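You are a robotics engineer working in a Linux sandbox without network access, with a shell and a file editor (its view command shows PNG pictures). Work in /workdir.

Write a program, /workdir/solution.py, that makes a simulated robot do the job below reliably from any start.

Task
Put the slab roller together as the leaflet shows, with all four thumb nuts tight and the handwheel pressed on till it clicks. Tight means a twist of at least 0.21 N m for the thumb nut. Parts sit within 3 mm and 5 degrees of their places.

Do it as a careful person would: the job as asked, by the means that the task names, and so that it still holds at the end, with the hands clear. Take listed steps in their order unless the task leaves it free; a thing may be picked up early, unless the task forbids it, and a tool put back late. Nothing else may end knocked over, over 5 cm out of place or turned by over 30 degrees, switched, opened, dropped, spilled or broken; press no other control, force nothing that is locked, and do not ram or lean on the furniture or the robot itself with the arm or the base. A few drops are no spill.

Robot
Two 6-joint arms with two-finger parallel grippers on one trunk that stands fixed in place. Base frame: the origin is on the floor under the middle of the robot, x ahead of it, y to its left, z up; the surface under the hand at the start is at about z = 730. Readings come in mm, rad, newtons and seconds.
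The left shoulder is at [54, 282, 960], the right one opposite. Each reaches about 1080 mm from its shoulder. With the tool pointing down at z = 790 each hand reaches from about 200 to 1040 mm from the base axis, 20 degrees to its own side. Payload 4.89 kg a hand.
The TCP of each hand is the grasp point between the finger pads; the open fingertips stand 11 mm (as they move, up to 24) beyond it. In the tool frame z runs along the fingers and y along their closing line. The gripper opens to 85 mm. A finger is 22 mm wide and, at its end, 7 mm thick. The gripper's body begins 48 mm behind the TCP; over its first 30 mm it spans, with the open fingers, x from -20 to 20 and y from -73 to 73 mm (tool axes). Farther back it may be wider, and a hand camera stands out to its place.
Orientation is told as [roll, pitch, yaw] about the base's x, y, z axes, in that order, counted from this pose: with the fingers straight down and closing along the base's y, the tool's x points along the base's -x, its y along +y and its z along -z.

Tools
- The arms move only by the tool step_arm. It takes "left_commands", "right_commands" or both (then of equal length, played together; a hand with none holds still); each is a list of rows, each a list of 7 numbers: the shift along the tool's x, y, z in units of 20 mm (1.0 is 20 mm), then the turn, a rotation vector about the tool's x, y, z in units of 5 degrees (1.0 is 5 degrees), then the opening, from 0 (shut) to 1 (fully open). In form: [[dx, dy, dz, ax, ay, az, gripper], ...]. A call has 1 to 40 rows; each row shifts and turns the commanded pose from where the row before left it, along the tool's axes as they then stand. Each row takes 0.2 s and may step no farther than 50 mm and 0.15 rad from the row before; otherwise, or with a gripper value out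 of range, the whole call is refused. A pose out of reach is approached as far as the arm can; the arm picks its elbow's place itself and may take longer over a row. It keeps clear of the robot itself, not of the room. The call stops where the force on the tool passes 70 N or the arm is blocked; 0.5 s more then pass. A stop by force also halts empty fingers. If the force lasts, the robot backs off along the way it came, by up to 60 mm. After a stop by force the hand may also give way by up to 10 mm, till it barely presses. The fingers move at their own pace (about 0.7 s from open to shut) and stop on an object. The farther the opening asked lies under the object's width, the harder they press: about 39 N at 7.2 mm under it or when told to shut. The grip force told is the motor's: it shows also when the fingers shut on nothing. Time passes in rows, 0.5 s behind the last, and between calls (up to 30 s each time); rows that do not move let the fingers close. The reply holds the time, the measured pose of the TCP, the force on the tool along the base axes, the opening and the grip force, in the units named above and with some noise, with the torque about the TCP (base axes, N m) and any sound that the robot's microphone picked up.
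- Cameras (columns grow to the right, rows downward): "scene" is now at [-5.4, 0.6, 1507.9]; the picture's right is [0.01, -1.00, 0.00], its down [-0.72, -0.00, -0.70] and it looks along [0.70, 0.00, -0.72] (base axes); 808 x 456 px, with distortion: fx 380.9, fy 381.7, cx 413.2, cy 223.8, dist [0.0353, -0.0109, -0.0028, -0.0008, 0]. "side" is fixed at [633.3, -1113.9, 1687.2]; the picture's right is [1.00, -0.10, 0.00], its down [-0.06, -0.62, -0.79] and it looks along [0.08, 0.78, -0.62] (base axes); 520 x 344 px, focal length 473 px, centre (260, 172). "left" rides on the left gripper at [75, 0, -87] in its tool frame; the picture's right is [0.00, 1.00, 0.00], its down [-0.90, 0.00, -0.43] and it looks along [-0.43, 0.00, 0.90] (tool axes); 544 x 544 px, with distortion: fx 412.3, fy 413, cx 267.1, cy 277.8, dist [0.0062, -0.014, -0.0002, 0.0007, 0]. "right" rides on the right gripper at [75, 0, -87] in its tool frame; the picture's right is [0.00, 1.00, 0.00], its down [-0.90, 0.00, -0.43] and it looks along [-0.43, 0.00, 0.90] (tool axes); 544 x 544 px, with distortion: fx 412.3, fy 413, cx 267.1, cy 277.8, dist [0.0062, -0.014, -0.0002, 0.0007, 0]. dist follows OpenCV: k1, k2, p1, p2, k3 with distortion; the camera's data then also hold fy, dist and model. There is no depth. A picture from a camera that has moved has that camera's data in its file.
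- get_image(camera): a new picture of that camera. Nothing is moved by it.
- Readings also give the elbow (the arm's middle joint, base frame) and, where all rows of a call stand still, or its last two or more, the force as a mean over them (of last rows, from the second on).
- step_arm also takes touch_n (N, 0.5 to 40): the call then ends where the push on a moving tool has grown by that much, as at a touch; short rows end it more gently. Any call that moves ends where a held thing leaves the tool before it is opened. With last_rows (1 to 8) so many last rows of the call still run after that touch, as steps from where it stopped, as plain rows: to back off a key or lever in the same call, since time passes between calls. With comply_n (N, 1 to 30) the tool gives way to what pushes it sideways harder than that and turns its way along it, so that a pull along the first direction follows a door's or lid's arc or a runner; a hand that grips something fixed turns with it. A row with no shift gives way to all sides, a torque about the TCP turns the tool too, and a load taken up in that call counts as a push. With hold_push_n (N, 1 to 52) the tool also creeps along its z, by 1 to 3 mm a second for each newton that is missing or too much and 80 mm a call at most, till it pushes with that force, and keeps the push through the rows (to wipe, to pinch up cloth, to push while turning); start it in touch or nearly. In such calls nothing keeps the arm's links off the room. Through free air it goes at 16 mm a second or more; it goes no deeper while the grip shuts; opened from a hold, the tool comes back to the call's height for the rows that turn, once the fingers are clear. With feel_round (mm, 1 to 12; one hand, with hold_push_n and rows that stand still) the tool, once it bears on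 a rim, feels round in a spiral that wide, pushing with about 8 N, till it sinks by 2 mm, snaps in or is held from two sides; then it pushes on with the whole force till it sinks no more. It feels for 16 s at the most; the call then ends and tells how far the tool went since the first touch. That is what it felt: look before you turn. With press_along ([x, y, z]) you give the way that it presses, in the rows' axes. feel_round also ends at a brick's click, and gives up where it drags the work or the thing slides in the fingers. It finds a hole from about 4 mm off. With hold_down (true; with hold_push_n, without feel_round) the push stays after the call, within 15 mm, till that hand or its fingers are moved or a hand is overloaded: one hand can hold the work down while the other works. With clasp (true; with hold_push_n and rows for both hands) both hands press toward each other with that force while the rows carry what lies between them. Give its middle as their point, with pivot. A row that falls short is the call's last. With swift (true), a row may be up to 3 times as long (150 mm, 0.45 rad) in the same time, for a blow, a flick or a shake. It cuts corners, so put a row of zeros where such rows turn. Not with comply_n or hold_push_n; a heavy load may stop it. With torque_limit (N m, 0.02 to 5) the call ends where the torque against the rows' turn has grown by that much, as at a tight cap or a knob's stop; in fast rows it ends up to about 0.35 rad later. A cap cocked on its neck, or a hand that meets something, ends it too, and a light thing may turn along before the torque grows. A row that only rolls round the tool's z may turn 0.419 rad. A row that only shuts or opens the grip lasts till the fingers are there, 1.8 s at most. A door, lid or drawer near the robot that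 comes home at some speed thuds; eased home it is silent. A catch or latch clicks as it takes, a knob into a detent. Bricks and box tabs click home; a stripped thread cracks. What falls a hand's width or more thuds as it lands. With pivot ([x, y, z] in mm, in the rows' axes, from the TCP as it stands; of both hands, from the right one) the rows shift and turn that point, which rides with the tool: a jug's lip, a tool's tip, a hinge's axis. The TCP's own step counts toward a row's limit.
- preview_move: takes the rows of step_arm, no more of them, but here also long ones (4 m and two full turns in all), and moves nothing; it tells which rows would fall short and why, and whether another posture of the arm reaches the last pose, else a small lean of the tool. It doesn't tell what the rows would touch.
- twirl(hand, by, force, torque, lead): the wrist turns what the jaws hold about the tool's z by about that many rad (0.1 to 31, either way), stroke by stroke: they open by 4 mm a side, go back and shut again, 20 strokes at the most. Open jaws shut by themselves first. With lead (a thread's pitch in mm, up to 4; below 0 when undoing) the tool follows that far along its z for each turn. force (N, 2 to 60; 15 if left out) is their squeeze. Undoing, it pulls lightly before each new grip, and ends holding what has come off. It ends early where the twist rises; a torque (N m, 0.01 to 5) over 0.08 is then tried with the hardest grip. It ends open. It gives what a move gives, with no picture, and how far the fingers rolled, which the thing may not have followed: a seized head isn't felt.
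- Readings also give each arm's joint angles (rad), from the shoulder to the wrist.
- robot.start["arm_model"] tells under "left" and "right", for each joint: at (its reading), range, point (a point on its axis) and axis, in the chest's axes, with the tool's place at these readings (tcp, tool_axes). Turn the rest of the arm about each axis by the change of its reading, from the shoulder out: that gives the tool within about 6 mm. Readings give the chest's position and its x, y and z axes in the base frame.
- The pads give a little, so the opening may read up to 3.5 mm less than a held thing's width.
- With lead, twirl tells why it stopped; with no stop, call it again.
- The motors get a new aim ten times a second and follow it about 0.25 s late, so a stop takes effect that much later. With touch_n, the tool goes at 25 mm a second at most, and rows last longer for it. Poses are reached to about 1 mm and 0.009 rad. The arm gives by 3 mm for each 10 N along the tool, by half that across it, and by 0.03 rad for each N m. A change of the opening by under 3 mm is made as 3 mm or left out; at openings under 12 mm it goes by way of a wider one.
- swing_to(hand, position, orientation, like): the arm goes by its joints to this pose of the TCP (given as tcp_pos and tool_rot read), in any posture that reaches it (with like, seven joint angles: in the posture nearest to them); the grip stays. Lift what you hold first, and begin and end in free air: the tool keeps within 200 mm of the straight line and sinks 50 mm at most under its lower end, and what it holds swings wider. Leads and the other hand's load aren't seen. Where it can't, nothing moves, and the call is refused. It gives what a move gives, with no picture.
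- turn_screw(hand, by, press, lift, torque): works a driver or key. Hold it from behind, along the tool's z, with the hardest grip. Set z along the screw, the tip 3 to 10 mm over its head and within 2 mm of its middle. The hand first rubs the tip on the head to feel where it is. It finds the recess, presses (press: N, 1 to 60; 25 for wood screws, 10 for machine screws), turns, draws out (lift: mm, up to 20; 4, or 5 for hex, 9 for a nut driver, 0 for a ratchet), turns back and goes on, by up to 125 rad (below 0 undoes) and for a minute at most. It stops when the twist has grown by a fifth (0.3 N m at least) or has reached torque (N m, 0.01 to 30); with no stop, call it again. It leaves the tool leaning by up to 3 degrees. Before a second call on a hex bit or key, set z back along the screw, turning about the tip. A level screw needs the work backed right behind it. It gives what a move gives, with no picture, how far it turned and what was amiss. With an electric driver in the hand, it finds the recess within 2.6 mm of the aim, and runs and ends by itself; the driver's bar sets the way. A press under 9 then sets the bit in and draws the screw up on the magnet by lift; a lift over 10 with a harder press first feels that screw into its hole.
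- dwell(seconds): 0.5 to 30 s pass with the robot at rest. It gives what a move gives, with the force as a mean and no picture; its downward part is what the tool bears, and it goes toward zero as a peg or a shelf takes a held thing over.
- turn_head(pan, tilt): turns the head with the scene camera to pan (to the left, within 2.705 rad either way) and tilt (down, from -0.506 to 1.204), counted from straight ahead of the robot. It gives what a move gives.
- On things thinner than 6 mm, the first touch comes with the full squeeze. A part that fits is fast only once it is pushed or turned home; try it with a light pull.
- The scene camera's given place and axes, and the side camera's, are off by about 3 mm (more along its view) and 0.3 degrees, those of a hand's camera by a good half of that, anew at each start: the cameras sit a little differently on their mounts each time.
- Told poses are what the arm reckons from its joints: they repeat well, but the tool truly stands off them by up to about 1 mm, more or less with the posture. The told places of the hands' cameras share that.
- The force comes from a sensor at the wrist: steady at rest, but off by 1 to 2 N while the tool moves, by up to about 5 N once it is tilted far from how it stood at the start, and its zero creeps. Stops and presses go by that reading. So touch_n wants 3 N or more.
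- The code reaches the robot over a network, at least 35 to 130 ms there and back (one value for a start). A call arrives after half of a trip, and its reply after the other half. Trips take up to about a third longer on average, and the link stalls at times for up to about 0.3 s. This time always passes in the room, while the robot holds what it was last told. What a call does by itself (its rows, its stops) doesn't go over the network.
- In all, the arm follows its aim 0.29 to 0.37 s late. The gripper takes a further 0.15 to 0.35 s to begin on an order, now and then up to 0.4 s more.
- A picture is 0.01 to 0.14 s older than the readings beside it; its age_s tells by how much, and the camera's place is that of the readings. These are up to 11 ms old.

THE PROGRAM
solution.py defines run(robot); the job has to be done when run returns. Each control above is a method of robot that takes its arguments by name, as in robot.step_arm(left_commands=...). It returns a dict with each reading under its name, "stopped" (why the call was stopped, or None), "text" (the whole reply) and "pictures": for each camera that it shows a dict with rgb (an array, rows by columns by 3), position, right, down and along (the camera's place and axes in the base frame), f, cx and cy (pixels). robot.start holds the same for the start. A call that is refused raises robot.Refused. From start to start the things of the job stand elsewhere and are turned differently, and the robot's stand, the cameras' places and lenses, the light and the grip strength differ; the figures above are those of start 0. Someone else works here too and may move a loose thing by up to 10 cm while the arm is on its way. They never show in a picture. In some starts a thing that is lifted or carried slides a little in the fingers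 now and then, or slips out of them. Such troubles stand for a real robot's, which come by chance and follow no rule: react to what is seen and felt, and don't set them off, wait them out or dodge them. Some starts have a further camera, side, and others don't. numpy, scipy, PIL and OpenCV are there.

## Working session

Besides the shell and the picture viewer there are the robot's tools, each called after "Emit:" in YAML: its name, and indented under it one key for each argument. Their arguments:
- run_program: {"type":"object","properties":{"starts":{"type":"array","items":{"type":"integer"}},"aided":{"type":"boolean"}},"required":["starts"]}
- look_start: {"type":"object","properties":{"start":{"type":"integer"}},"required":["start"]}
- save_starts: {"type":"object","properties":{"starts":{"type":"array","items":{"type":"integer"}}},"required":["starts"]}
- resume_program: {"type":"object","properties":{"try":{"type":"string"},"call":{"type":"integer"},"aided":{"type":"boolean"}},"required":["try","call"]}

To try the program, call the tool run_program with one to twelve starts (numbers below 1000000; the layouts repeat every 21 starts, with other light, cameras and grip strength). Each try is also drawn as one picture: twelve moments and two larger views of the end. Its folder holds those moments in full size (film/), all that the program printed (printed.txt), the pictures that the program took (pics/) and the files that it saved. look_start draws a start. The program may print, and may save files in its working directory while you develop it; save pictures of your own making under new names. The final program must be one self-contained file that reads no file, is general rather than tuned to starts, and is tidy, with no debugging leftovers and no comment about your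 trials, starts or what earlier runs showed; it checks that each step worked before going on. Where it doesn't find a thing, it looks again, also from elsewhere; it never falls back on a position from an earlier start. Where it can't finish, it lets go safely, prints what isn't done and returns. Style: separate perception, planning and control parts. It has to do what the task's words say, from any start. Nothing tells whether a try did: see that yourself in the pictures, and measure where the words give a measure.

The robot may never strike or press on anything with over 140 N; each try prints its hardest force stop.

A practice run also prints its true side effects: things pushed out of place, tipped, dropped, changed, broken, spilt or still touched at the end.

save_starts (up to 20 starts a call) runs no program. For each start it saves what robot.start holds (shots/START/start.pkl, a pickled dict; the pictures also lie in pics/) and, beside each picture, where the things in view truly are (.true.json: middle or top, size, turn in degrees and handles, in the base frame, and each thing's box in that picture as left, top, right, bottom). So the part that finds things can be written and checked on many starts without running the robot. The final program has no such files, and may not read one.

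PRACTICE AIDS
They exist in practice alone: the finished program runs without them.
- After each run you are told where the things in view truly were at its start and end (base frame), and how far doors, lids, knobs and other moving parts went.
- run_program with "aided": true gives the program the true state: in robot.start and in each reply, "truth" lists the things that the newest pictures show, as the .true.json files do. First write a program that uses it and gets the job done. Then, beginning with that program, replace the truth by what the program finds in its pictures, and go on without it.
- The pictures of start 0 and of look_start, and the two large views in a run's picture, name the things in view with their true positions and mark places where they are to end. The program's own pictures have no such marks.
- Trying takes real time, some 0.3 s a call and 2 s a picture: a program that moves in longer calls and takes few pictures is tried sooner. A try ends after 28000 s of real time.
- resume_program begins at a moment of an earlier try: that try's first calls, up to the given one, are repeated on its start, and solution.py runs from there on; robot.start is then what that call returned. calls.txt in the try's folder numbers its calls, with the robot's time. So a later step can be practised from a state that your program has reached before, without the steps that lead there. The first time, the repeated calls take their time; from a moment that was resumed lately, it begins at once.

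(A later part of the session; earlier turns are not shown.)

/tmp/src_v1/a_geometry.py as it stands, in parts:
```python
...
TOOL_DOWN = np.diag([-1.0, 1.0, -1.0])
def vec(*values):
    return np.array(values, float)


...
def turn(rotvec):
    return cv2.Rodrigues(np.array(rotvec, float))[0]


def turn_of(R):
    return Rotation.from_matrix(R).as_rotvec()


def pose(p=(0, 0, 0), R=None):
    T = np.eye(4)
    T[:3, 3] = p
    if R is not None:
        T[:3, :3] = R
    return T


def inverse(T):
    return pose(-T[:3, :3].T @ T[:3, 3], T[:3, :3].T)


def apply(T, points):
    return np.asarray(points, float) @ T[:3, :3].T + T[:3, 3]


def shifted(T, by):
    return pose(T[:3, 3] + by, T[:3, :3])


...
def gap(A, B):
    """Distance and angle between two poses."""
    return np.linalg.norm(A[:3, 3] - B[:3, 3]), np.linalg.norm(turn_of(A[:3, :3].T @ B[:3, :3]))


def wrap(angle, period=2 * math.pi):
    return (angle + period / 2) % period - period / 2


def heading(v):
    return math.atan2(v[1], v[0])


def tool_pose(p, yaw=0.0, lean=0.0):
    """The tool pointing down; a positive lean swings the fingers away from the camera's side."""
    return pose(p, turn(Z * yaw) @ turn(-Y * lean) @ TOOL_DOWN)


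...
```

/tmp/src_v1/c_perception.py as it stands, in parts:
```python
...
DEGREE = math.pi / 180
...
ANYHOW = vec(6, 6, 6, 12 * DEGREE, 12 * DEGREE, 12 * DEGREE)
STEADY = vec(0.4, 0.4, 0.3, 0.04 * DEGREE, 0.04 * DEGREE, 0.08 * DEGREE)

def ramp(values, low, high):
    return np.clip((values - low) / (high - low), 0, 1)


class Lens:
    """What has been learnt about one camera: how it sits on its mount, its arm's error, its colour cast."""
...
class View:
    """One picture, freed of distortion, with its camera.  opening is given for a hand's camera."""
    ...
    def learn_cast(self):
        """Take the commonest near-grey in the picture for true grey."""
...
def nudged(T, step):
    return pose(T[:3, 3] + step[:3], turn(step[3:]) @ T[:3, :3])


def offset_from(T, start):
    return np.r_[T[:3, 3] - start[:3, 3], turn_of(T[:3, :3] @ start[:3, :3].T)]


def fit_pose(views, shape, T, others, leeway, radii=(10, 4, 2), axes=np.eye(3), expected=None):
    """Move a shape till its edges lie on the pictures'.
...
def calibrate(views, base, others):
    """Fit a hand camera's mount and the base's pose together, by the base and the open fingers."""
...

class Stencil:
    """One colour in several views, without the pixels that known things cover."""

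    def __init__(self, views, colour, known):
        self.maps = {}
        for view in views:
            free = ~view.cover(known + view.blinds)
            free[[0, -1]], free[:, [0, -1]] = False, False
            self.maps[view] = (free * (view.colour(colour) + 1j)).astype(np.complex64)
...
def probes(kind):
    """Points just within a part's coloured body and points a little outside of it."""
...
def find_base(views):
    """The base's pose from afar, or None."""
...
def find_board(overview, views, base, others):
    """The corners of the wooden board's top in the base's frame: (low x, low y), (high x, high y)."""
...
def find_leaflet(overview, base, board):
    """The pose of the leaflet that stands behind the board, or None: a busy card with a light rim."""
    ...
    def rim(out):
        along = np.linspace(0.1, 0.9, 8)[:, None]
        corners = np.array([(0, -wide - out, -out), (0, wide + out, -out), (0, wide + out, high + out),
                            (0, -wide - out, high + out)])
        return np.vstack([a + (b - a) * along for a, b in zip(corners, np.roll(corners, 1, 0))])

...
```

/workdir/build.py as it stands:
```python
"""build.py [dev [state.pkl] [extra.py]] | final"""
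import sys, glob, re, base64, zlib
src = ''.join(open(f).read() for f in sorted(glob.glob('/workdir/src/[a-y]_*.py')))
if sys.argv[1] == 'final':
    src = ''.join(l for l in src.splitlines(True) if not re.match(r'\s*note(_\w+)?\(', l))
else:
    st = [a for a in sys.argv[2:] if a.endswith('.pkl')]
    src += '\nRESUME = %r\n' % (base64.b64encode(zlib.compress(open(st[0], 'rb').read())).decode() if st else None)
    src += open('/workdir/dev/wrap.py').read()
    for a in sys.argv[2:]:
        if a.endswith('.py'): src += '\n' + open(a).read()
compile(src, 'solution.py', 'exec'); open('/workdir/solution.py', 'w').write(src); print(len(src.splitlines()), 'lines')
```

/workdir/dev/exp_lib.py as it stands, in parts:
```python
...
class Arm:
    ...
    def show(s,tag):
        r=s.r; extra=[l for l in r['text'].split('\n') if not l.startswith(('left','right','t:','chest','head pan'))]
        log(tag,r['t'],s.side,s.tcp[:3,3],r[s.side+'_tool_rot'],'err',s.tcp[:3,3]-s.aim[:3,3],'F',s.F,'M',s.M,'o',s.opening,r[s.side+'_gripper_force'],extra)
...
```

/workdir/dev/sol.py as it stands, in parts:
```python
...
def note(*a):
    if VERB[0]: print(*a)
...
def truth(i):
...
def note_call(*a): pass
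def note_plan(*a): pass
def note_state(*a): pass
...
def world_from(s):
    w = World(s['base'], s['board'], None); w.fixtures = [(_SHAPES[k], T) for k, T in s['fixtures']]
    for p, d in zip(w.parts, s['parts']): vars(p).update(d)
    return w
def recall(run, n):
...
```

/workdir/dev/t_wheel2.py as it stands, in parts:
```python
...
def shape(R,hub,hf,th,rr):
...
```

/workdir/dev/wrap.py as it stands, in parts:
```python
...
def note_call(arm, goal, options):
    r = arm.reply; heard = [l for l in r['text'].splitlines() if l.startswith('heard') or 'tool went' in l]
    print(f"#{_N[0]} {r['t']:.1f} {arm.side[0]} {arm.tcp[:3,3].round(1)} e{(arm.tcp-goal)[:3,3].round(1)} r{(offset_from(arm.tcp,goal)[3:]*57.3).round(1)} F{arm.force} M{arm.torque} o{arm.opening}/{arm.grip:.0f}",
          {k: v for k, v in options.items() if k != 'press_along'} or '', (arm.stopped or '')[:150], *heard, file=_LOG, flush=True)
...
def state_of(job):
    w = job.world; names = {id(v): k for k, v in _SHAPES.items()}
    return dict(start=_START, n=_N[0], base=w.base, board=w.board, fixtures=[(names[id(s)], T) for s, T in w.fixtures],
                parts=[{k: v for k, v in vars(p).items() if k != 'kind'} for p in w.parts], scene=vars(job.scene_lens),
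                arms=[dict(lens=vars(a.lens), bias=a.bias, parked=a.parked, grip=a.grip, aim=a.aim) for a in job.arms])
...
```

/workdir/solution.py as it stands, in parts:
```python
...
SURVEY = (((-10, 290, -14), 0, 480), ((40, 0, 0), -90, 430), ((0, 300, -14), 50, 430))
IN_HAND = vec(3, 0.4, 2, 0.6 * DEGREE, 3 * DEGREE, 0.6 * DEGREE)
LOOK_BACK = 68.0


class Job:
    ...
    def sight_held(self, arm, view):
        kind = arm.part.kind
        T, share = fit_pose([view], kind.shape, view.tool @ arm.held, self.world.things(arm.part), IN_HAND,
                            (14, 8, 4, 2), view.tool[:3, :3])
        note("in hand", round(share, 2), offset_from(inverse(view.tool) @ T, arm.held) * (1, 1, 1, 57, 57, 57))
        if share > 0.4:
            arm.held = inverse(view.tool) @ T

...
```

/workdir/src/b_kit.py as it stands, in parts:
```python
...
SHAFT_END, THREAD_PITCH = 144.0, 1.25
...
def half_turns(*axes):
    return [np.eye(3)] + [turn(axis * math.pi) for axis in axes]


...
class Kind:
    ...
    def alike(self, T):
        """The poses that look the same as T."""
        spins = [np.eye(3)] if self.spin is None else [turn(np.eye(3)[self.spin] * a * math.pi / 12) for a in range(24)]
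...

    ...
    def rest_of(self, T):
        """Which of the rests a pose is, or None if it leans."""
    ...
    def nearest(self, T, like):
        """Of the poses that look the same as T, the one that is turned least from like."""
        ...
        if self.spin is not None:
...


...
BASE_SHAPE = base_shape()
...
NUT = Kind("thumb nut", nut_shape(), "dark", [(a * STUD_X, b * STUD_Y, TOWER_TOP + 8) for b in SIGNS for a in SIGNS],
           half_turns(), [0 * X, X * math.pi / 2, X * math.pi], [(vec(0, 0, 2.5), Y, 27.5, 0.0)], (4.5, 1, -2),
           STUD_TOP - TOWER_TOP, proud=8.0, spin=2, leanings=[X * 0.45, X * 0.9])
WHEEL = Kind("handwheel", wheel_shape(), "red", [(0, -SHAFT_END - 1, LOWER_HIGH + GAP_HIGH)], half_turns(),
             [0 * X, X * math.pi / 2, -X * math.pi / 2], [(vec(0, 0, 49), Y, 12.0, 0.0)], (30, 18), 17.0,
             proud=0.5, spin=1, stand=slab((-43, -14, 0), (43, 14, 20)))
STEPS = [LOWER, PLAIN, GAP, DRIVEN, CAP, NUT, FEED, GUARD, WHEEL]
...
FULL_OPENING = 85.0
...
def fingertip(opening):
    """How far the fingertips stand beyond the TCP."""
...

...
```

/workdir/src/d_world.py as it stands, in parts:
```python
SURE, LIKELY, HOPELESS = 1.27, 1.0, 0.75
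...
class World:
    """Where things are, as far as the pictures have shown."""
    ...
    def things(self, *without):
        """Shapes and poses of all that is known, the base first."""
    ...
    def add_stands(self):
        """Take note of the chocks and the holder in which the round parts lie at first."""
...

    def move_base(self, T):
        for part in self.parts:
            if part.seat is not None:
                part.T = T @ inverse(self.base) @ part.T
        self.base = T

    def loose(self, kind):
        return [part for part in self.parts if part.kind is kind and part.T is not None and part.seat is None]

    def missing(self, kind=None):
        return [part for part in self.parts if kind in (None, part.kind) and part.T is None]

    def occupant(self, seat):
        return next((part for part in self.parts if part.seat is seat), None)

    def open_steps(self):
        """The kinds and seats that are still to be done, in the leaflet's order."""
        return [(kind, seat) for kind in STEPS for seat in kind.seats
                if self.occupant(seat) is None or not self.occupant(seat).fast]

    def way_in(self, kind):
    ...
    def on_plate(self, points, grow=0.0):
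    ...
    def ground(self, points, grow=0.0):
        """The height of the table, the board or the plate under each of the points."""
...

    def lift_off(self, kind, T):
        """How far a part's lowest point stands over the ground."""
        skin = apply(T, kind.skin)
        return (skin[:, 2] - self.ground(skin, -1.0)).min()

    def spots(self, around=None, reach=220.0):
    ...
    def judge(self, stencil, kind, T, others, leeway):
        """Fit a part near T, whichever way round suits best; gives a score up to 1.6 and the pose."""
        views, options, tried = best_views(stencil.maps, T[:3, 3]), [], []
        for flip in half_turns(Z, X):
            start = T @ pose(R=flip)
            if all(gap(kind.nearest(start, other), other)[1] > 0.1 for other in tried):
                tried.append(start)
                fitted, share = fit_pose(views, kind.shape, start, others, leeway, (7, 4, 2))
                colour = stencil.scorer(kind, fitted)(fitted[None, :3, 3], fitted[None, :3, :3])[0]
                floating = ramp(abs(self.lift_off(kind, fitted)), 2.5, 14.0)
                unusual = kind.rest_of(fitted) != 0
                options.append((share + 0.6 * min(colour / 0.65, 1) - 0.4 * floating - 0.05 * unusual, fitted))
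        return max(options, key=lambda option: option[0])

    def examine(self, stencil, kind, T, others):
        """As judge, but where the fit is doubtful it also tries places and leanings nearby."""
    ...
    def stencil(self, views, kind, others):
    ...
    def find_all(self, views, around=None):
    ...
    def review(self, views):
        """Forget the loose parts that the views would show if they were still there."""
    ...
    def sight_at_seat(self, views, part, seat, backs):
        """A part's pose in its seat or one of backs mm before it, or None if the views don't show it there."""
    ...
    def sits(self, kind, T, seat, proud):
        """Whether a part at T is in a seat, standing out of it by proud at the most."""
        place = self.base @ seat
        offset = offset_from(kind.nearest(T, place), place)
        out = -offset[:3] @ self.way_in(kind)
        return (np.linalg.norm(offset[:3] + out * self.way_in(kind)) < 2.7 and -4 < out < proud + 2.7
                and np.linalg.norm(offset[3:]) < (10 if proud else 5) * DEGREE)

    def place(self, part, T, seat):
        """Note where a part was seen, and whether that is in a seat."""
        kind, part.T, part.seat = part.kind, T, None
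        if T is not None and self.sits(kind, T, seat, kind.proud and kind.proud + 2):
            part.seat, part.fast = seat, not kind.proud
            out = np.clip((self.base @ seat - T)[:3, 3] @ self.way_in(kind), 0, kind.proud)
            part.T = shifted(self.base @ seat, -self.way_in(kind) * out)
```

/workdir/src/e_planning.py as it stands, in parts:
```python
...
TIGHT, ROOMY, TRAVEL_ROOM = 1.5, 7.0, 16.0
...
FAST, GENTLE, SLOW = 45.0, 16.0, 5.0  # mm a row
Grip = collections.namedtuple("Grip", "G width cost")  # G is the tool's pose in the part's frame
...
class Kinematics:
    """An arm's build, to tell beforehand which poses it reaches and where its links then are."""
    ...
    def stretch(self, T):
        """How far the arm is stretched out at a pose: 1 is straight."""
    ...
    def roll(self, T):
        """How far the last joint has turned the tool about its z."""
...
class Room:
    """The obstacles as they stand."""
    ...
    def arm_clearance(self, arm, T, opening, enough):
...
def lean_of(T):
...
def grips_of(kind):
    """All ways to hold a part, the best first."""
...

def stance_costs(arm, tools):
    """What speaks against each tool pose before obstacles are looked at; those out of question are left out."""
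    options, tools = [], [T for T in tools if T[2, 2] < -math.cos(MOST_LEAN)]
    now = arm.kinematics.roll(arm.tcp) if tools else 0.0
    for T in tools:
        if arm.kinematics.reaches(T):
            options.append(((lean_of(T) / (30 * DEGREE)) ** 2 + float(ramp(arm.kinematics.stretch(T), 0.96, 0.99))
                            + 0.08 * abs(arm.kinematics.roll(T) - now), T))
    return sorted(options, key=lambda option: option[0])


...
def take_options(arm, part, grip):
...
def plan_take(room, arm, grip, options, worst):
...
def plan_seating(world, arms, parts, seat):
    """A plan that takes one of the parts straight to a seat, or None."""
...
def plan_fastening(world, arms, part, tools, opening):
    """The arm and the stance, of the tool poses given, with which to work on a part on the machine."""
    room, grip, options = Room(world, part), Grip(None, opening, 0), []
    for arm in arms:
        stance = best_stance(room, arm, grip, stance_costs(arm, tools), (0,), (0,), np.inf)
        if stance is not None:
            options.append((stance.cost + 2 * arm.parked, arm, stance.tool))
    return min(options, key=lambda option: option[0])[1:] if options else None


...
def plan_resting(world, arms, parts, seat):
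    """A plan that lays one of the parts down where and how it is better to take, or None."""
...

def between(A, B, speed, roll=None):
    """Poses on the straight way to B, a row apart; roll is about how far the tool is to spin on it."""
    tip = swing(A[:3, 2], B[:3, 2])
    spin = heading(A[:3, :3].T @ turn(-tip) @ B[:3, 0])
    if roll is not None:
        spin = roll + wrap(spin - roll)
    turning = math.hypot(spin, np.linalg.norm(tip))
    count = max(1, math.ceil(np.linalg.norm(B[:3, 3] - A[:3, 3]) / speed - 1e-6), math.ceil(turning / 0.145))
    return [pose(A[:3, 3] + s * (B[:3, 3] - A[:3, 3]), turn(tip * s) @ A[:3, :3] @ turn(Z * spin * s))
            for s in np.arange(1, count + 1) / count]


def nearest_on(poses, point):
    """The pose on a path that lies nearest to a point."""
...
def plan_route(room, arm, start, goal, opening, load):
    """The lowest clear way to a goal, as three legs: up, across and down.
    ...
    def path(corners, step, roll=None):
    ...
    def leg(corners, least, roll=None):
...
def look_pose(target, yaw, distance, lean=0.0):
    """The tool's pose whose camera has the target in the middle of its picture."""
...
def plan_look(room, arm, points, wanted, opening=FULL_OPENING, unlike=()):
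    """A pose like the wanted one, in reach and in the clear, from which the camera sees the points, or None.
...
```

```bash
cd /workdir; cat > src/f_control.py <<'E'
# =====================================================================================
# Control: the arms, and the job's steps with their checks.
# =====================================================================================


class Trouble(Exception):
    """A step did not work out.  Near place, if one is given, things may not be as they were thought to be."""

    def __init__(self, what, place=None):
        super().__init__(what)
        self.place = place


class Arm:
    """One arm.  It keeps track of the commanded pose, since the rows count from there."""

    def __init__(self, robot, side):
        self.robot, self.side, self.sign = robot, side, 1 if side == "left" else -1
        self.kinematics = Kinematics(robot.start, side)
        self.lens, self.bias = Lens(), np.zeros(3)
        self.read(robot.start)
        self.aim, self.grip, self.parked = self.tcp, min(self.opening, FULL_OPENING), False
        self.plan, self.held = None, None  # while it holds a part: the plan for it, and its pose in the tool's frame

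    @property
    def tcp(self):
        return shifted(self.told, self.bias)

    @property
    def part(self):
        return None if self.plan is None else self.plan.part

    def read(self, reply):
        self.reply, self.stopped = reply, reply["stopped"] or ""
        self.told = pose(reply[f"{self.side}_tcp_pos"],
                         Rotation.from_euler("xyz", reply[f"{self.side}_tool_rot"]).as_matrix() @ TOOL_DOWN)
        self.force, self.opening = vec(*reply[f"{self.side}_wrist_force"]), reply[f"{self.side}_opening"]

    def call(self, name, **arguments):
        try:
            self.read(getattr(self.robot, name)(**arguments))
        except self.robot.Refused as refusal:
            raise Trouble(f"a move was refused: {refusal}") from refusal

    def heard(self, *sounds):
        return any(sound in str(self.reply.get("heard")) for sound in sounds)

    def look(self):
        view = View(self.robot.get_image(camera=self.side)["pictures"][self.side], self.lens, self.opening)
        change = view.tool[:3, 3] - self.tcp[:3, 3]
        self.bias, self.aim = self.bias + change, shifted(self.aim, change)
        return view

    def play(self, poses, **options):
        """Step through the poses, one row each; tells whether all rows ran."""
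        for first in range(0, len(poses), 40):
            ahead = poses[first:first + 40]
            steps = [inverse(A) @ B for A, B in zip([self.aim] + ahead, ahead)]
            rows = [[*(step[:3, 3] / 20).tolist(), *(turn_of(step[:3, :3]) / (5 * DEGREE)).tolist(),
                     float(self.grip / FULL_OPENING)] for step in steps]
            self.call("step_arm", **{f"{self.side}_commands": rows}, **options)
            self.aim = self.aim_after(ahead, options)
            note_call(self, ahead[-1], options)
            if self.plan is not None and self.opening < 4:
                part, self.part.T, self.plan = self.part, None, None
                raise Trouble(f"the {part.kind.name} has left the fingers", self.tcp[:3, 3])
            if self.stopped:
                return False
        return True

    def aim_after(self, poses, options):
        """The commanded pose after a call that was to run through the poses."""
        if "comply_n" in options or (self.stopped and "row's line" not in self.stopped):
            return self.tcp
        if "hold_push_n" in options:
            return pose(self.tcp[:3, 3], poses[-1][:3, :3])
        if self.stopped:
            return nearest_on([self.aim] + poses, self.tcp[:3, 3])
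        if np.linalg.norm(self.force) > 9:
            return poses[-1]
        distance, angle = gap(self.tcp, poses[-1])
        return nudged(poses[-1], offset_from(self.tcp, poses[-1]) * (1 if distance > 4 or angle > 0.03 else 0.3))

    def move(self, goal, speed=FAST, **options):
        return self.play(between(self.aim, goal, speed), **options)

    def push(self, by, speed=SLOW, **options):
        return self.move(shifted(self.aim, by), speed, **options)

    def back_off(self, distance):
        return self.push(-self.tcp[:3, 2] * distance, GENTLE)

    def settle(self, goal, within=0.5):
        """Go to a pose nearby, and make up for what the joints leave over."""
        self.move(goal, GENTLE)
        for _ in range(4):
            error = offset_from(goal, self.tcp)
            if self.stopped or (np.linalg.norm(error[:3] * (1, 1, 0.4)) < within and np.linalg.norm(error[3:]) < 0.008):
                break
            self.play([nudged(self.aim, 0.75 * error)])

    def jaws(self, opening):
        if abs(opening - self.grip) > 1:
            self.grip = float(min(opening, FULL_OPENING))
            self.play([self.aim])

    def twirl(self, by, torque, lead):
        """Turn what is between the jaws; tells how far the fingers rolled."""
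        self.call("twirl", hand=self.side, by=by, force=20.0, torque=torque, lead=lead)
        self.aim, self.grip = self.tcp, self.opening
        note_call(self, self.aim, {"twirl": self.reply.get("fingers rolled")})
        return float(self.reply.get("fingers rolled", 0.0))


E
cat > src/g_job.py <<'E'
PARK = vec(380, 540, 1080)
SURVEY = (((-10, 290, -14), 0, 480), ((40, 0, 0), -90, 430), ((0, 300, -14), 50, 430))
LOOK_BACK = 68.0
NUT_TWIST = 0.4  # N m, well over what counts as tight
MOST_PRESS = 29.0  # N; more would shove the whole machine
PATIENCE = 14


class Job:
    """The steps of the leaflet, each with its checks."""

    def __init__(self, robot):
        self.robot, self.world, self.scene_lens = robot, None, Lens()
        self.arms = [Arm(robot, side) for side in ("left", "right")]
        self.doubts, self.searches = [], 0

    # ---- Getting about ----------------------------------------------------------------

    def travel(self, arm, goal):
        """Move through free air; the other arm first gets out of the way."""
        for other in self.arms:
            if other is not arm:
                self.park(other)
        arm.parked = False
        self.follow_route(arm, goal)

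    def follow_route(self, arm, goal):
        """Go slowly and feel for a touch where the way is narrow, and where a part is brought down."""
        load = None if arm.part is None else (arm.part.kind.shape, arm.held)
        up, across, down = plan_route(Room(self.world, arm.part), arm, arm.aim, goal, arm.opening, load)
        legs = [leg for leg in (up, across, down._replace(narrow=down.narrow or load is not None)) if leg.poses]
        for narrow, group in itertools.groupby(legs, key=lambda leg: leg.narrow):
            if not arm.play([T for leg in group for T in leg.poses], **({"touch_n": 9} if narrow else {})):
                raise Trouble(f"a move was stopped ({arm.stopped})", arm.tcp[:3, 3])

    def park(self, arm):
        if not arm.parked:
            self.follow_route(arm, tool_pose(PARK * (1, arm.sign, 1)))
            arm.parked = True

    def reach_in(self, arm, tool):
        """Bring the open fingers to a part along their own line, feeling for anything in the way."""
        self.travel(arm, tool @ pose(-Z * 35))
        arm.settle(tool @ pose(-Z * 35), 1.0)
        if not arm.push(tool[:3, 3] - arm.tcp[:3, 3], touch_n=6):
            arm.back_off(40)
            raise Trouble("the fingers met something", tool[:3, 3])

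    # ---- Looking ----------------------------------------------------------------------

    def look_at(self, arm, points, wanted, opening=FULL_OPENING, part=None, unlike=()):
        """A view of the points in a list, which is empty if the hand cannot get to see them."""
        T = plan_look(Room(self.world, part), arm, points, wanted, max(opening, arm.opening), unlike)
        if T is None:
            return []
        self.travel(arm, T)
        arm.jaws(opening)
        return [arm.look()]

    def look_around(self, arm, sights):
        views = []
        for target, yaw, distance in sights:
            target = apply(self.world.site, vec(*target) * (1, arm.sign, 1))
            views += self.look_at(arm, target[None], look_pose(target, arm.sign * yaw * DEGREE, distance))
        return views

    def overview(self):
        """The head's view and the base's pose in it; the head turns if the base does not show."""
        for head in (None, (0.0, 0.8), (0.35, 0.65), (-0.35, 0.65), (0.0, 0.5)):
            if head is not None:
                self.robot.turn_head(pan=head[0], tilt=head[1])
            view = View(self.robot.get_image(camera="scene")["pictures"]["scene"], self.scene_lens)
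            view.learn_cast()
            base = find_base([view])
            if base is not None:
                return view, base
        raise Trouble("the base is not to be seen")

    def survey(self):
        """Find the base, learn how the cameras sit, and find the parts."""
        for arm in self.arms:
            above = shifted(arm.aim, Z * max(0, PARK[2] - arm.aim[2, 3]))
            arm.grip, arm.parked = FULL_OPENING, True
            arm.play(between(arm.aim, above, FAST) + between(above, tool_pose(PARK * (1, arm.sign, 1)), FAST))
        scene, rough = self.overview()
        self.world = World(rough, find_board(scene, [scene], rough, []), None)
        views, bases = [], []
        for arm in self.arms:
            own = self.look_around(arm, SURVEY)
            if not own:
                raise Trouble(f"the {arm.side} hand cannot get to see the board")
            own[0].learn_cast()
            seen = find_base(own)
            bases.append(calibrate(own, rough if seen is None else seen, [])[0])
            views += own
        base = levelled(np.mean(bases, 0))
        for lens, seen in zip([arm.lens for arm in self.arms] + [self.scene_lens], bases + [rough]):
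            lens.offset = (base - seen)[:3, 3]
        board = find_board(scene, views, base, [(BASE_SHAPE, base)])
        self.world = World(base, board, find_leaflet(scene, base, board))
        self.world.find_all(views)
        self.world.add_stands()
        note("survey", base[:3, 3], [part.kind.name for part in self.world.missing()])

    def search_near(self, place):
        """Look again around a place where things are not as they were thought to be."""
        arm = min(self.arms, key=lambda arm: np.linalg.norm(arm.kinematics.shoulder - place) + 150 * arm.parked)
        target, views = vec(*place[:2], self.world.ground(place) + 20), []
        for yaw in (0, -70 * arm.sign):
            views += self.look_at(arm, target[None], look_pose(target, yaw * DEGREE, 360),
                                  unlike=[view.tool for view in views])
        self.world.update(views, place)

    def search_everywhere(self):
        """Look over the whole table again, each time from other sides."""
        self.searches += 1
        sights = [((x + 110 * (self.searches % 2), y, z), wrap(yaw + 40 * self.searches, 180), distance)
                  for (x, y, z), yaw, distance in SURVEY]
        self.world.update([view for arm in self.arms for view in self.look_around(arm, sights)])

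    def inspect(self, plan):
        """Look at a part from close by, and from a second side where it lies oddly or shows poorly."""
        part, kind, world = plan.part, plan.part.kind, self.world
        points, others, views = apply(part.T, probes(kind)[0]), world.things(part), []
        for _ in range(2):
            views += self.look_at(plan.arm, points, plan.take.tool @ pose(-Z * LOOK_BACK), plan.take.opening, part,
                                  [view.tool for view in views])
            if not views:
                raise Trouble(f"the hand cannot get to see the {kind.name}")
            score, T = world.examine(world.stencil(views, kind, others), kind, part.T, others)
            note("close look", kind.name, round(score, 2), offset_from(kind.nearest(T, part.T), part.T) * (1, 1, 1, 57, 57, 57))
            if score < HOPELESS or (score > SURE and kind.rest_of(T) == 0):
                break
        if score < LIKELY or gap(T, part.T)[0] > 15:
            place, part.T = part.T[:3, 3], None
            raise Trouble(f"the {kind.name} is not where it was", place)
        part.T = kind.nearest(T, part.T)

    def confirm(self, arm, part, seat, proud):
        """See that a part is in its seat, or stands out of it by proud; where in doubt, from a second side too."""
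        kind, world, views = part.kind, self.world, [arm.look()]
        place = part.T = shifted(world.base @ seat, -world.way_in(kind) * proud)
        world.track_base(views)
        T = world.sight_at_seat(views, part, seat, [proud])
        if T is None or not world.sits(kind, T, seat, proud):
            for _ in range(2):
                views += self.look_at(arm, apply(place, probes(kind)[0]), look_pose(place[:3, 3], 0, 220), part=part,
                                      unlike=[view.tool for view in views])
            world.track_base(views)
            T = world.sight_at_seat(views, part, seat, np.arange(0, kind.entry + 4, 7))
        world.place(part, T, seat)
        if T is None or not world.sits(kind, T, seat, proud):
            raise Trouble(f"the {kind.name} is not in its seat", place[:3, 3] if T is None else None)

    # ---- Taking and laying down -------------------------------------------------------

    def take(self, plan):
        arm, part, grip, kind = plan.arm, plan.part, plan.grip, plan.part.kind
        try:
            self.inspect(plan)
            stance = plan_take(Room(self.world, part), arm, grip, take_options(arm, part, grip), np.inf)
            if stance is None:
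                raise Trouble(f"the {kind.name} cannot be taken that way")
            arm.jaws(stance.opening)
            self.reach_in(arm, stance.tool)
            held = inverse(arm.tcp) @ kind.nearest(part.T, arm.tcp @ inverse(grip.G))
            arm.jaws(0)
            if not -4 < arm.opening - grip.width < 2:
                arm.jaws(stance.opening)
                arm.back_off(40)
                raise Trouble(f"the fingers missed the {kind.name}", part.T[:3, 3])
        except Trouble:
            part.failures.append(plan.take.tool)
            raise
        arm.plan, arm.held = plan._replace(take=stance), inverse(grip.G)
        arm.held[[0, 2], 3] = held[[0, 2], 3]
        arm.push(Z * 25, 8.0)

    def let_go(self, arm, opening):
        arm.part.T, arm.plan = arm.tcp @ arm.held, None
        arm.jaws(opening)
        arm.back_off(LOOK_BACK)

    def lay_down(self, arm, stance):
        self.travel(arm, shifted(stance.tool, Z * 20))
        arm.push(-Z * 21, touch_n=4)
        self.let_go(arm, stance.opening)

    # ---- Fitting ----------------------------------------------------------------------

    def line_up(self, plan):
        """Bring the held part before its seat; gives the tool's pose that has it in the seat."""
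        arm, kind, world = plan.arm, plan.part.kind, self.world
        way = world.way_in(kind)
        goal = kind.nearest(world.base @ plan.seat, plan.put.tool @ arm.held) @ inverse(arm.held)
        self.travel(arm, shifted(goal, -way * (kind.entry + 12)))
        view = arm.look()
        arm.held = sight_held(view, kind, arm.held, world.things(arm.part))
        world.track_base([view], arm.part, [(kind.shape, view.tool @ arm.held)])
        goal = kind.nearest(world.base @ plan.seat, arm.tcp @ arm.held) @ inverse(arm.held)
        end = shifted(goal, Z * plan.put.short)
        if (not -4 < arm.opening - plan.grip.width < 2 or arm.kinematics.stretch(end) > 0.996
                or Room(world, arm.part).arm_clearance(arm, end, arm.opening, ROOMY) < -0.5):
            raise Trouble(f"the {kind.name} has shifted too far in the fingers")
        arm.settle(shifted(goal, -way * (kind.entry + 3)))
        return goal

    def slide_in(self, plan, goal, feel):
        """Push the held part gently to its seat, with feel feeling round where it butts; tells what is left."""
        arm, kind, short = plan.arm, plan.part.kind, plan.put.short
        way = self.world.way_in(kind)

        def left():
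            return (goal - arm.tcp)[:3, 3] @ way

        for touch in (6, 9, 9):
            arm.push(way * (left() - short - kind.proud + (0 if short else 1.5)), touch_n=touch, comply_n=3)
            note("left", round(left(), 1), "aside", (arm.tcp - goal)[:3, 3])
            if left() < short + kind.proud + 2:
                break
            if feel and touch > 6 and left() > kind.entry - 5:
                arm.play([arm.aim] * 2, hold_push_n=8, feel_round=4, press_along=(way @ arm.tcp[:3, :3]).tolist())
        return left()

    def mount(self, plan):
        arm, kind = plan.arm, plan.part.kind
        for attempt in range(3):
            left = self.slide_in(plan, self.line_up(plan), feel=attempt > 0)
            if left < plan.put.short + kind.proud + 4:
                self.let_go(arm, plan.put.opening)
                return self.confirm(arm, plan.part, plan.seat, kind.proud)
            arm.push(-self.world.way_in(kind) * (kind.entry + 12 - left), GENTLE)
        raise Trouble(f"the {kind.name} does not go in", arm.tcp[:3, 3])

    def get_ready(self, part, tools, opening):
        """Choose an arm and one of the tool poses for work on a part, and set the jaws for it."""
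        chosen = plan_fastening(self.world, self.arms, part, tools, opening)
        if chosen is None:
            raise Trouble(f"no hand gets at the {part.kind.name}", part.T[:3, 3])
        arm, tool = chosen
        self.travel(arm, tool @ pose(-Z * LOOK_BACK))
        arm.jaws(opening)
        return arm, tool

    def tighten(self, nut):
        """Run a nut down its stud till the twist has risen."""
        grip, floor = upright_grip(NUT), (self.world.base @ nut.seat)[2, 3]
        arm, tool = self.get_ready(nut, np.array(NUT.alike(nut.T)) @ grip.G, grip.width + 13)
        self.reach_in(arm, tool)
        high = nut.T[2, 3] - floor
        for _ in range(5):
            high -= arm.twirl(31.0, NUT_TWIST, THREAD_PITCH) * THREAD_PITCH / (2 * math.pi)
            tight = "torque asked" in arm.stopped
            arm.jaws(grip.width + 13)
            if tight:
                break
            arm.settle(shifted(tool, Z * (floor + max(high, 1.0) - nut.T[2, 3])), 0.8)
        arm.back_off(LOOK_BACK)
        self.confirm(arm, nut, nut.seat, 0.0)
        if not tight:
            raise Trouble("a thumb nut does not get tight")
        nut.fast = True

    def press_on(self, wheel):
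        """Press on the wheel's hub with the shut fingertips till it clicks."""
        way = self.world.way_in(WHEEL)
        arm, tool = self.get_ready(wheel, [pressing_pose(wheel.T, way)], 0.0)
        self.travel(arm, shifted(tool, -way * 14))
        arm.push(way * 20, touch_n=5)
        for _ in range(16):
            if arm.heard("snap", "click") or -arm.force @ way > MOST_PRESS:
                break
            arm.push(way * (1.5 if -arm.force @ way < MOST_PRESS - 8 else 0.8))
        clicked = arm.heard("snap", "click")
        arm.move(shifted(tool, -way * 20), GENTLE)
        if not clicked:
            raise Trouble("the handwheel does not click", wheel.T[:3, 3])
        wheel.fast = True
        self.centre(wheel)

    def centre(self, wheel):
        """The press has shifted the roller within its play: draw it back by the wheel's rim."""
        grip, place = upright_grip(WHEEL), self.world.base @ wheel.seat
        arm, tool = self.get_ready(wheel, np.array(WHEEL.alike(place)) @ grip.G, grip.width + 14)
        self.world.track_base([arm.look()])
        self.reach_in(arm, self.world.base @ wheel.seat @ inverse(place) @ tool)
        arm.jaws(0)
        arm.jaws(grip.width + 14)
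        arm.back_off(LOOK_BACK)
        self.confirm(arm, wheel, wheel.seat, 0.0)

    # ---- The whole job ----------------------------------------------------------------

    def advance(self, kind, seat):
        """Do the next thing that a seat needs."""
        world = self.world
        if world.occupant(seat) is not None:
            return (self.tighten if kind is NUT else self.press_on)(world.occupant(seat))
        if not world.loose(kind):
            return self.search_everywhere()
        plan = plan_next(world, self.arms, kind, seat)
        if plan is None:
            raise Trouble(f"no hand can take the {kind.name}", world.loose(kind)[0].T[:3, 3])
        note_plan(plan)
        self.take(plan)
        if plan.seat is not None:
            return self.mount(plan)
        self.lay_down(plan.arm, plan.put)
        plan.part.regrips += 1

    def recover(self):
        """Put back what a hand still holds, and look again wherever things went otherwise than planned."""
        for arm in self.arms:
            if arm.plan is not None:
                self.lay_down(arm, arm.plan.take)
        while self.doubts:
            self.search_near(self.doubts.pop())

    def assemble(self):
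        attempts = collections.Counter()
        while self.world.open_steps():
            kind, seat = self.world.open_steps()[0]
            attempts[id(seat)] += 1
            if attempts[id(seat)] > PATIENCE:
                raise Trouble(f"the {kind.name} could not be fitted")
            try:
                self.recover()
                self.advance(*self.world.open_steps()[0])
                note_state(self)
            except Trouble as trouble:
                print("Trying again:", trouble)
                note("TROUBLE", trouble)
                self.doubts += [] if trouble.place is None else [trouble.place]

    def withdraw(self):
        """Empty the hands and take them clear of the work."""
        for arm in self.arms:
            try:
                if arm.plan is not None:
                    self.lay_down(arm, arm.plan.take)
                self.park(arm)
            except Trouble as trouble:
                print(f"The {arm.side} hand is not clear:", trouble)


def run(robot):
    job = Job(robot)
    try:
        job.survey()
        note_state(job)
        job.assemble()
        print("Done: the slab roller is together.")
    except Trouble as trouble:
        steps = STEPS if job.world is None else [kind for kind, _ in job.world.open_steps()]
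        print(f"Stopped: {trouble}. Not done:", ", ".join(kind.name for kind in steps))
    job.withdraw()
E
python - <<'E'
def sub(f, a, b):
    s=open(f).read(); assert s.count(a)==1, (f,a,s.count(a)); open(f,'w').write(s.replace(a,b))
sub('/workdir/src/a_geometry.py','''def tool_pose(''','''def levelled(T):
    return pose(T[:3, 3], turn(Z * heading(T[:3, 0])))


def tool_pose(''')
sub('/workdir/src/c_perception.py','''STEADY = vec(''','''IN_HAND = vec(3, 0.4, 2, 0.6 * DEGREE, 3 * DEGREE, 0.6 * DEGREE)
SLIDING = vec(1, 1, 0.4, 1e-4, 1e-4, 0.2 * DEGREE)
STEADY = vec(''')
sub('/workdir/src/c_perception.py','''class Stencil:''','''def sight_held(view, kind, held, others):
    """A part's pose in the tool's frame, where it may have slid or turned between the pads since it was at held."""
    def fit(start):
        T, share = fit_pose([view], kind.shape, view.tool @ start, others, IN_HAND, (14, 8, 4, 2), view.tool[:3, :3])
        return share, inverse(view.tool) @ T

    share, best = fit(held)
    note("in hand", kind.name, round(share, 2), offset_from(best, held) * (1, 1, 1, 57, 57, 57))
    if share < 0.6 or gap(best, held)[0] > 1.5 or gap(best, held)[1] > 2 * DEGREE:
        starts = [best] + [pose(shift) @ held for shift in (7 * X, -7 * X, 5 * Z)]
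        starts += [pose(R=turn(Y * angle * DEGREE)) @ held for angle in (-18, -8, 8, 18)]
        other_share, other = max(map(fit, starts), key=lambda option: option[0])
        share, best = fit(other if other_share > share + 0.05 else best)
        note("in hand again", round(share, 2), offset_from(best, held) * (1, 1, 1, 57, 57, 57))
    return best if share > 0.4 else held


class Stencil:''')
w='/workdir/src/d_world.py'
sub(w,'''    def move_base(self, T):
        for part in self.parts:
            if part.seat is not None:
                part.T = T @ inverse(self.base) @ part.T
        self.base = T
''','''    def move_base(self, T):
        T = levelled(shifted(T, Z * (self.base[2, 3] - T[2, 3])))
        for part in self.parts:
            if part.seat is not None:
                part.T = T @ inverse(self.base) @ part.T
        self.base = T

    def track_base(self, views, carried=None, hiding=()):
        """Follow the base, which may slide on the board and which each arm meets a little elsewhere."""
        others = self.things(carried)[1:] + list(hiding)
        T, share = fit_pose(views, BASE_SHAPE, self.base, others, SLIDING, (8, 4, 2))
        if share < 0.55:
            wide = fit_pose(views, BASE_SHAPE, self.base, others, SLIDING * (15, 15, 1, 1, 1, 15), (24, 14, 8, 4, 2))
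            T, share = wide if wide[1] > max(share + 0.2, 0.55) else (T, share)
        note("base", round(share, 2), offset_from(T, self.base) * (1, 1, 1, 57, 57, 57))
        if share > 0.45:
            self.move_base(T)
        return share > 0.45
''')
sub(w,'''    def lift_off(self, kind, T):
        """How far a part's lowest point stands over the ground."""
        skin = apply(T, kind.skin)
        return (skin[:, 2] - self.ground(skin, -1.0)).min()
''','''    def floating(self, kind, T, others):
        """From 0 for a part that lies on the ground to 1 for one that touches nothing."""
        skin = apply(T, kind.skin)
        high = (skin[:, 2] - self.ground(skin, -1.0)).min()
        if high > 2.5 and min(shape.distance(apply(inverse(there), skin)).min() for shape, there in others) < 1.5:
            return 0.35 * ramp(high, 2.5, 14.0)
        return ramp(abs(high), 2.5, 14.0)
''')
sub(w,'''                floating = ramp(abs(self.lift_off(kind, fitted)), 2.5, 14.0)
                unusual = kind.rest_of(fitted) != 0
''','''                floating, unusual = self.floating(kind, fitted, others), kind.rest_of(fitted) != 0
''')
sub(w,'''        kind, part.T, part.seat = part.kind, T, None
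        if T is not None and self.sits(kind, T, seat, kind.proud and kind.proud + 2):
            part.seat, part.fast = seat, not kind.proud
            out = np.clip((self.base @ seat - T)[:3, 3] @ self.way_in(kind), 0, kind.proud)
            part.T = shifted(self.base @ seat, -self.way_in(kind) * out)
''','''        kind, part.T = part.kind, T
        if T is None or not self.sits(kind, T, seat, kind.proud):
            part.seat, part.fast = None, False
        else:
            out = np.clip((self.base @ seat - T)[:3, 3] @ self.way_in(kind), 0, kind.proud)
            part.T = shifted(self.base @ seat, -self.way_in(kind) * out)
            part.seat, part.fast = seat, part.fast or not kind.proud

    def update(self, views, around=None):
        """Bring the places of all things up to date; a part that fell may also have found a seat."""
        if not self.track_base(views):
            base = find_base(views)
            self.move_base(self.base if base is None else base)
        self.review(views)
        self.find_all(views, around)
        for kind, _ in self.open_steps()[:1]:
            for seat, part in itertools.product(kind.seats, self.loose(kind) + self.missing(kind)):
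                if self.occupant(seat) is None and part.seat is None:
                    self.place(part, part.T if part.T is not None else
                               self.sight_at_seat(views, part, seat, np.arange(0, kind.entry + 4, 7)), seat)
''')
sub(w,'''-4 < out < proud + 2.7
''','''-4 < out < proud + (4.5 if proud else 2.7)
''')
p='/workdir/src/e_planning.py'
sub(p,'''def stance_costs(''','''def upright_grip(kind):
    """The best grip from straight above on a part in its seat."""
    return next(grip for grip in grips_of(kind) if grip.G[2, 2] < -0.999)


def pressing_pose(wheel, way):
    """The tool's pose whose shut fingertips touch the back of the wheel's hub, leaning away from its rim."""
    T = tool_pose((0, 0, 0), heading(way) + math.pi, -30 * DEGREE)
    return shifted(T, apply(wheel, vec(0, -6, 0)) - apply(T, vec(11, 0, fingertip(0))))


def stance_costs(''')
sub(p,'''def between(''','''def plan_next(world, arms, kind, seat):
    """A plan that seats a part or, if that is awkward, lays it ready; one that lies on the machine goes first."""
    loose = world.loose(kind)
    for parts in ([part for part in loose if world.on_plate(part.T[:3, 3], 20)], loose):
        if parts:
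            plan = plan_seating(world, arms, parts, seat)
            if plan is None or (plan.cost > 7 and not plan.part.regrips):
                plan = plan_resting(world, arms, parts, seat) or plan
            if plan is not None:
                return plan
    return None


def between(''')
d='/workdir/dev/wrap.py'
sub(d," M{arm.torque}","")
sub(d,"if l.startswith('heard') or 'tool went' in l]","if l.startswith('heard') or 'tool went' in l]\n    heard += [] if bool(r.get('heard')) == any(l.startswith('heard') for l in heard) else ['HEARDKEY?']")
sub(d,"parts=[{k: v for k, v in vars(p).items() if k != 'kind'} for p in w.parts]","site=w.site, parts=[{k: v for k, v in vars(p).items() if k != 'kind'} for p in w.parts]")
sub(d,"    for p, d in zip(w.parts, s['parts']): vars(p).update(d)\n","""    w.site = s.get('site', s['base'])
    for p, d in zip(w.parts, s['parts']):
        vars(p).update(d)
        if p.seat is not None: p.seat = min(p.kind.seats, key=lambda q: gap(q, p.seat)[0]); p.fast = d.get('fast', True)
""")
sub('/workdir/dev/sol.py',"    for p, d in zip(w.parts, s['parts']): vars(p).update(d)\n","""    w.site = s.get('site', s['base'])
    for p, d in zip(w.parts, s['parts']):
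        vars(p).update(d)
        if p.seat is not None: p.seat = min(p.kind.seats, key=lambda q: gap(q, p.seat)[0]); p.fast = d.get('fast', True)
""")
E
cat > dev/t_plan.py <<'E'
from sol import *
class FakeArm:
    def __init__(s,start,side):
        s.side=side; s.kinematics=Kinematics(start,side); s.parked=False; s.tcp=tool_pose((380,540 if side=='left' else -540,1080))
def world_of(i):
    tr,b=truth(i); s=pickle.load(open(f'/workdir/shots/{i}/start.pkl','rb')); B=pose(b); bd=np.array([[-194.5,-427],[154,451.3]])
    v=View(s['pictures']['scene'],Lens()); v.learn_cast(); v.lens.offset=b-find_base([v])[:3,3]
    W=World(B,bd,find_leaflet(v,B,bd))
    for k,T,t in tr:
        if k is NUT and t['tilt']: T=pose(T[:3,3],turn(Z*float(os.environ.get('YAW',0))*DEGREE)@turn(Y*math.radians(t['tilt'])))
        W.missing(k)[0].T=T
    W.missing(WHEEL)[0].T=pose(b+(86.5,-366,41))
    for p in W.missing(NUT): p.T=pose(b+(240,-350,-18))
    W.add_stands()
    return W,[FakeArm(s,'left'),FakeArm(s,'right')]
if __name__=='__main__':
  for i in map(int,sys.argv[1:]):
    W,arms=world_of(i); print('start',i,W.base[:2,3].round()); t00=time.time()
    for kind in STEPS:
        for seat in kind.seats:
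            for n in range(5):
                t0=time.time(); P=plan_next(W,arms,kind,seat)
                if P is None: print('  NO PLAN',kind.name,seat[:3,3]); W.place(W.loose(kind)[0],W.base@seat,seat); break
                g=P.grip; room=Room(W,P.part); hover=shifted(P.put.tool,-W.way_in(kind)*((kind.entry+12-P.put.short) if P.seat is not None else 20))
                R=plan_route(room,P.arm,shifted(P.take.tool,Z*25),hover,g.width,(kind.shape,inverse(g.G)))
                if os.environ.get('V') or P.cost>4.5 or P.seat is None or R[1].narrow:
                  print(f'  {kind.name[:9]:9} {"seat" if P.seat is not None else "REST"} {P.arm.side[0]} c{P.cost:.1f} g{g.cost:.1f} take {P.take.cost:.1f} l{lean_of(P.take.tool)/DEGREE:.0f} o{P.take.opening-g.width:.0f} put {P.put.cost:.1f} l{lean_of(P.put.tool)/DEGREE:.0f} s{P.put.short} from {(P.part.T[:2,3]-W.base[:2,3]).round()} to {((P.put.tool@inverse(g.G))[:2,3]-W.base[:2,3]).round()} {[len(l.poses)*(-1 if l.narrow else 1) for l in R]} {time.time()-t0:.0f}s')
                P.part.T=shifted(P.put.tool,-Z*P.put.short)@inverse(g.G); P.arm.tcp=P.put.tool; P.part.regrips+=1
                if P.seat is None and kind is NUT and P.part.T[2,2]>0.9: P.part.T=pose((*P.part.T[:2,3],W.ground(P.part.T[:3,3])+8))
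                if P.seat is not None:
                    W.place(P.part,shifted(W.base@seat,-W.way_in(kind)*kind.proud),seat)
                    if kind is NUT and not plan_fastening(W,arms,P.part,np.array(NUT.alike(P.part.T))@upright_grip(NUT).G,40.5): print('  NO TIGHTEN')
                    if kind is WHEEL and not (plan_fastening(W,arms,P.part,[pressing_pose(P.part.T,W.way_in(WHEEL))],0) and plan_fastening(W,arms,P.part,np.array(WHEEL.alike(P.part.T))@upright_grip(WHEEL).G,26)): print('  NO PRESS')
                    P.part.T=W.base@seat; P.part.fast=True
                    break
    print('  total %.0f s'%(time.time()-t00))
E
cd dev; (python t_plan.py 0 12 16 > /tmp/p1.txt 2>&1 &  python t_plan.py 10 11 18 14 > /tmp/p2.txt 2>&1; wait); cat /tmp/p1.txt /tmp/p2.txt | cut -c1-150
```

```text
start 0 [758. -37.]
  lower bea seat l c6.2 g0.5 take 1.2 l0 o14 put 3.8 l0 s22 from [ 25. 160.] to [ 0. 92.] [-17, 22, 1] 9s
  thumb nut REST r c2.3 g0.5 take 0.3 l15 o14 put 0.6 l15 s0 from [ 240. -350.] to [ 126. -271.] [1, 4, 1] 1s
  thumb nut REST l c8.5 g1.0 take 2.8 l26 o14 put 3.7 l40 s0 from [165.  56.] to [126. 194.] [1, 10, 1] 2s
  feed roll seat l c4.9 g0.5 take 0.4 l15 o14 put 3.3 l21 s20 from [-82. 374.] to [56.  0.] [4, 10, -12] 20s
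  NO PRESS
  total 48 s
start 12 [808.  13.]
  thumb nut REST r c2.8 g0.5 take 0.7 l15 o14 put 0.6 l15 s0 from [ 185. -183.] to [  81. -196.] [2, 13, 2] 1s
  thumb nut REST r c4.4 g1.0 take 1.0 l30 o14 put 1.4 l30 s0 from [ 240. -350.] to [  96. -271.] [2, 4, 2] 2s
  thumb nut REST l c5.3 g1.0 take 1.8 l30 o14 put 1.4 l30 s0 from [197.  68.] to [ 81. 194.] [2, 8, 2] 1s
  feed roll seat l c5.7 g0.5 take 0.0 l0 o14 put 4.5 l0 s30 from [-82. 374.] to [56.  0.] [4, 9, -11] 15s
  total 33 s
start 16 [708. -37.]
  lower bea seat l c6.3 g1.0 take 1.1 l0 o14 put 3.4 l0 s17 from [ 25. 160.] to [ 0. 92.] [-17, 22, 1] 12s
  thumb nut REST r c2.6 g1.0 take 0.3 l13 o14 put 0.4 l15 s0 from [ 167. -215.] to [ 126. -271.] [1, 3, 1] 1s
  total 36 s
start 10 [658. -87.]
  lower bea seat l c6.1 g0.5 take 1.2 l0 o14 put 3.7 l0 s22 from [ 25. 160.] to [ 0. 92.] [-17, 22, 1] 14s
  thumb nut REST l c4.8 g1.0 take 0.4 l6 o14 put 2.5 l25 s0 from [165.  92.] to [111. 194.] [1, 4, 1] 2s
  total 35 s
start 11 [758.  13.]
  lower bea seat l c6.3 g1.0 take 1.1 l0 o14 put 3.4 l0 s17 from [ 25. 160.] to [ 0. 92.] [-17, 22, 1] 5s
  thumb nut REST r c2.4 g0.5 take 0.3 l15 o14 put 0.7 l15 s0 from [ 240. -350.] to [ 126. -226.] [1, 4, 1] 1s
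  thumb nut REST r c3.5 g0.5 take 1.3 l15 o14 put 0.7 l15 s0 from [170. -19.] to [ 126. -196.] [2, 5, 2] 1s
  thumb nut REST r c11.4 g0.0 take 1.1 l0 o14 put 9.5 l0 s0 from [ 166. -318.] to [-99. 194.] [4, 13, 4] 1s
  thumb nut REST l c6.1 g0.5 take 1.2 l30 o14 put 3.7 l40 s2.5 from [-99. 194.] to [-174.  194.] [0, 19, 0] 2s
  total 33 s
start 18 [708.  13.]
  lower bea seat l c6.3 g1.0 take 1.1 l0 o14 put 3.4 l0 s17 from [ 25. 160.] to [ 0. 92.] [-17, 22, 1] 9s
  total 27 s
start 14 [608.  13.]
  lower bea seat l c6.2 g1.0 take 1.1 l0 o14 put 3.4 l0 s17 from [ 25. 160.] to [ 0. 92.] [-17, 22, 1] 13s
  thumb nut REST r c3.0 g0.5 take 1.3 l34 o14 put 0.5 l15 s0 from [ 166. -288.] to [  96. -271.] [1, 7, 1] 2s
  thumb nut REST r c6.2 g0.5 take 1.3 l30 o14 put 3.7 l40 s2.5 from [ 171. -201.] to [ 126. -256.] [1, 10, 1] 1s
  total 33 s
```

```bash
cd /workdir/dev; cat > /tmp/dbg.py <<'E'
import sys; sys.path.insert(0,'/workdir/dev')
from t_plan import *
def prep(i,upto):
    W,arms=world_of(i)
    for kind in STEPS[:STEPS.index(upto)+1]:
        for p,s in zip(W.loose(kind),kind.seats): p.T=W.base@s; p.seat=s
    return W,arms
for i in (0,12,10,14):
    W,arms=prep(i,WHEEL); p=W.parts[-1]; T=pressing_pose(p.T,Y); k=arms[1].kinematics
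    print(i,k.stretch(T),k.roll(T),k.roll_limit,Room(W,p).arm_clearance(arms[1],T,0,20), plan_fastening(W,arms,p,np.array(WHEEL.alike(p.T))@upright_grip(WHEEL).G,26) is None)
print(upright_grip(WHEEL).G, upright_grip(NUT).G)
E
python /tmp/dbg.py
```

```text
0 0.7352953955375274 1.4962959647542462 2.97433 7.241391 True
12 0.8042931859992453 1.5783069008015005 2.97433 7.241391 False
10 0.6090187438172038 1.3860908082029804 2.97433 7.241391 False
14 0.5640020489967624 1.5815125087706212 2.97433 7.241391 False
[[ 1.  -0.   0.   0. ]
 [-0.  -1.   0.   0. ]
 [ 0.  -0.  -1.  43.7]
 [ 0.   0.   0.   1. ]] [[-1.   0.   0.   0. ]
 [ 0.   1.   0.   0. ]
 [ 0.   0.  -1.  22.1]
 [ 0.   0.   0.   1. ]]
```

```bash
cd /workdir; python - <<'E'
def sub(f, a, b):
    s=open(f).read(); assert s.count(a)==1, (f,a,s.count(a)); open(f,'w').write(s.replace(a,b))
p='/workdir/src/e_planning.py'
sub(p,'''    """The arm and the stance, of the tool poses given, with which to work on a part on the machine."""
    room, grip, options = Room(world, part), Grip(None, opening, 0), []
''','''    """The arm and the tool pose, of those given or turned half round, with which to work on a part on the machine."""
    room, grip, options = Room(world, part), Grip(None, opening, 0), []
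    tools = [T @ pose(R=R) for T in tools for R in half_turns(Z)]
''')
E
cat > dev/x_fast.py <<'E'
# dev only: skip most of the twirling
def _tighten(self, nut):
    grip = upright_grip(NUT)
    arm, tool = self.get_ready(nut, np.array(NUT.alike(nut.T)) @ grip.G, grip.width + 13)
    nut.fast = True
Job.tighten = _tighten
E
python build.py dev
```

```text
2115 lines
```

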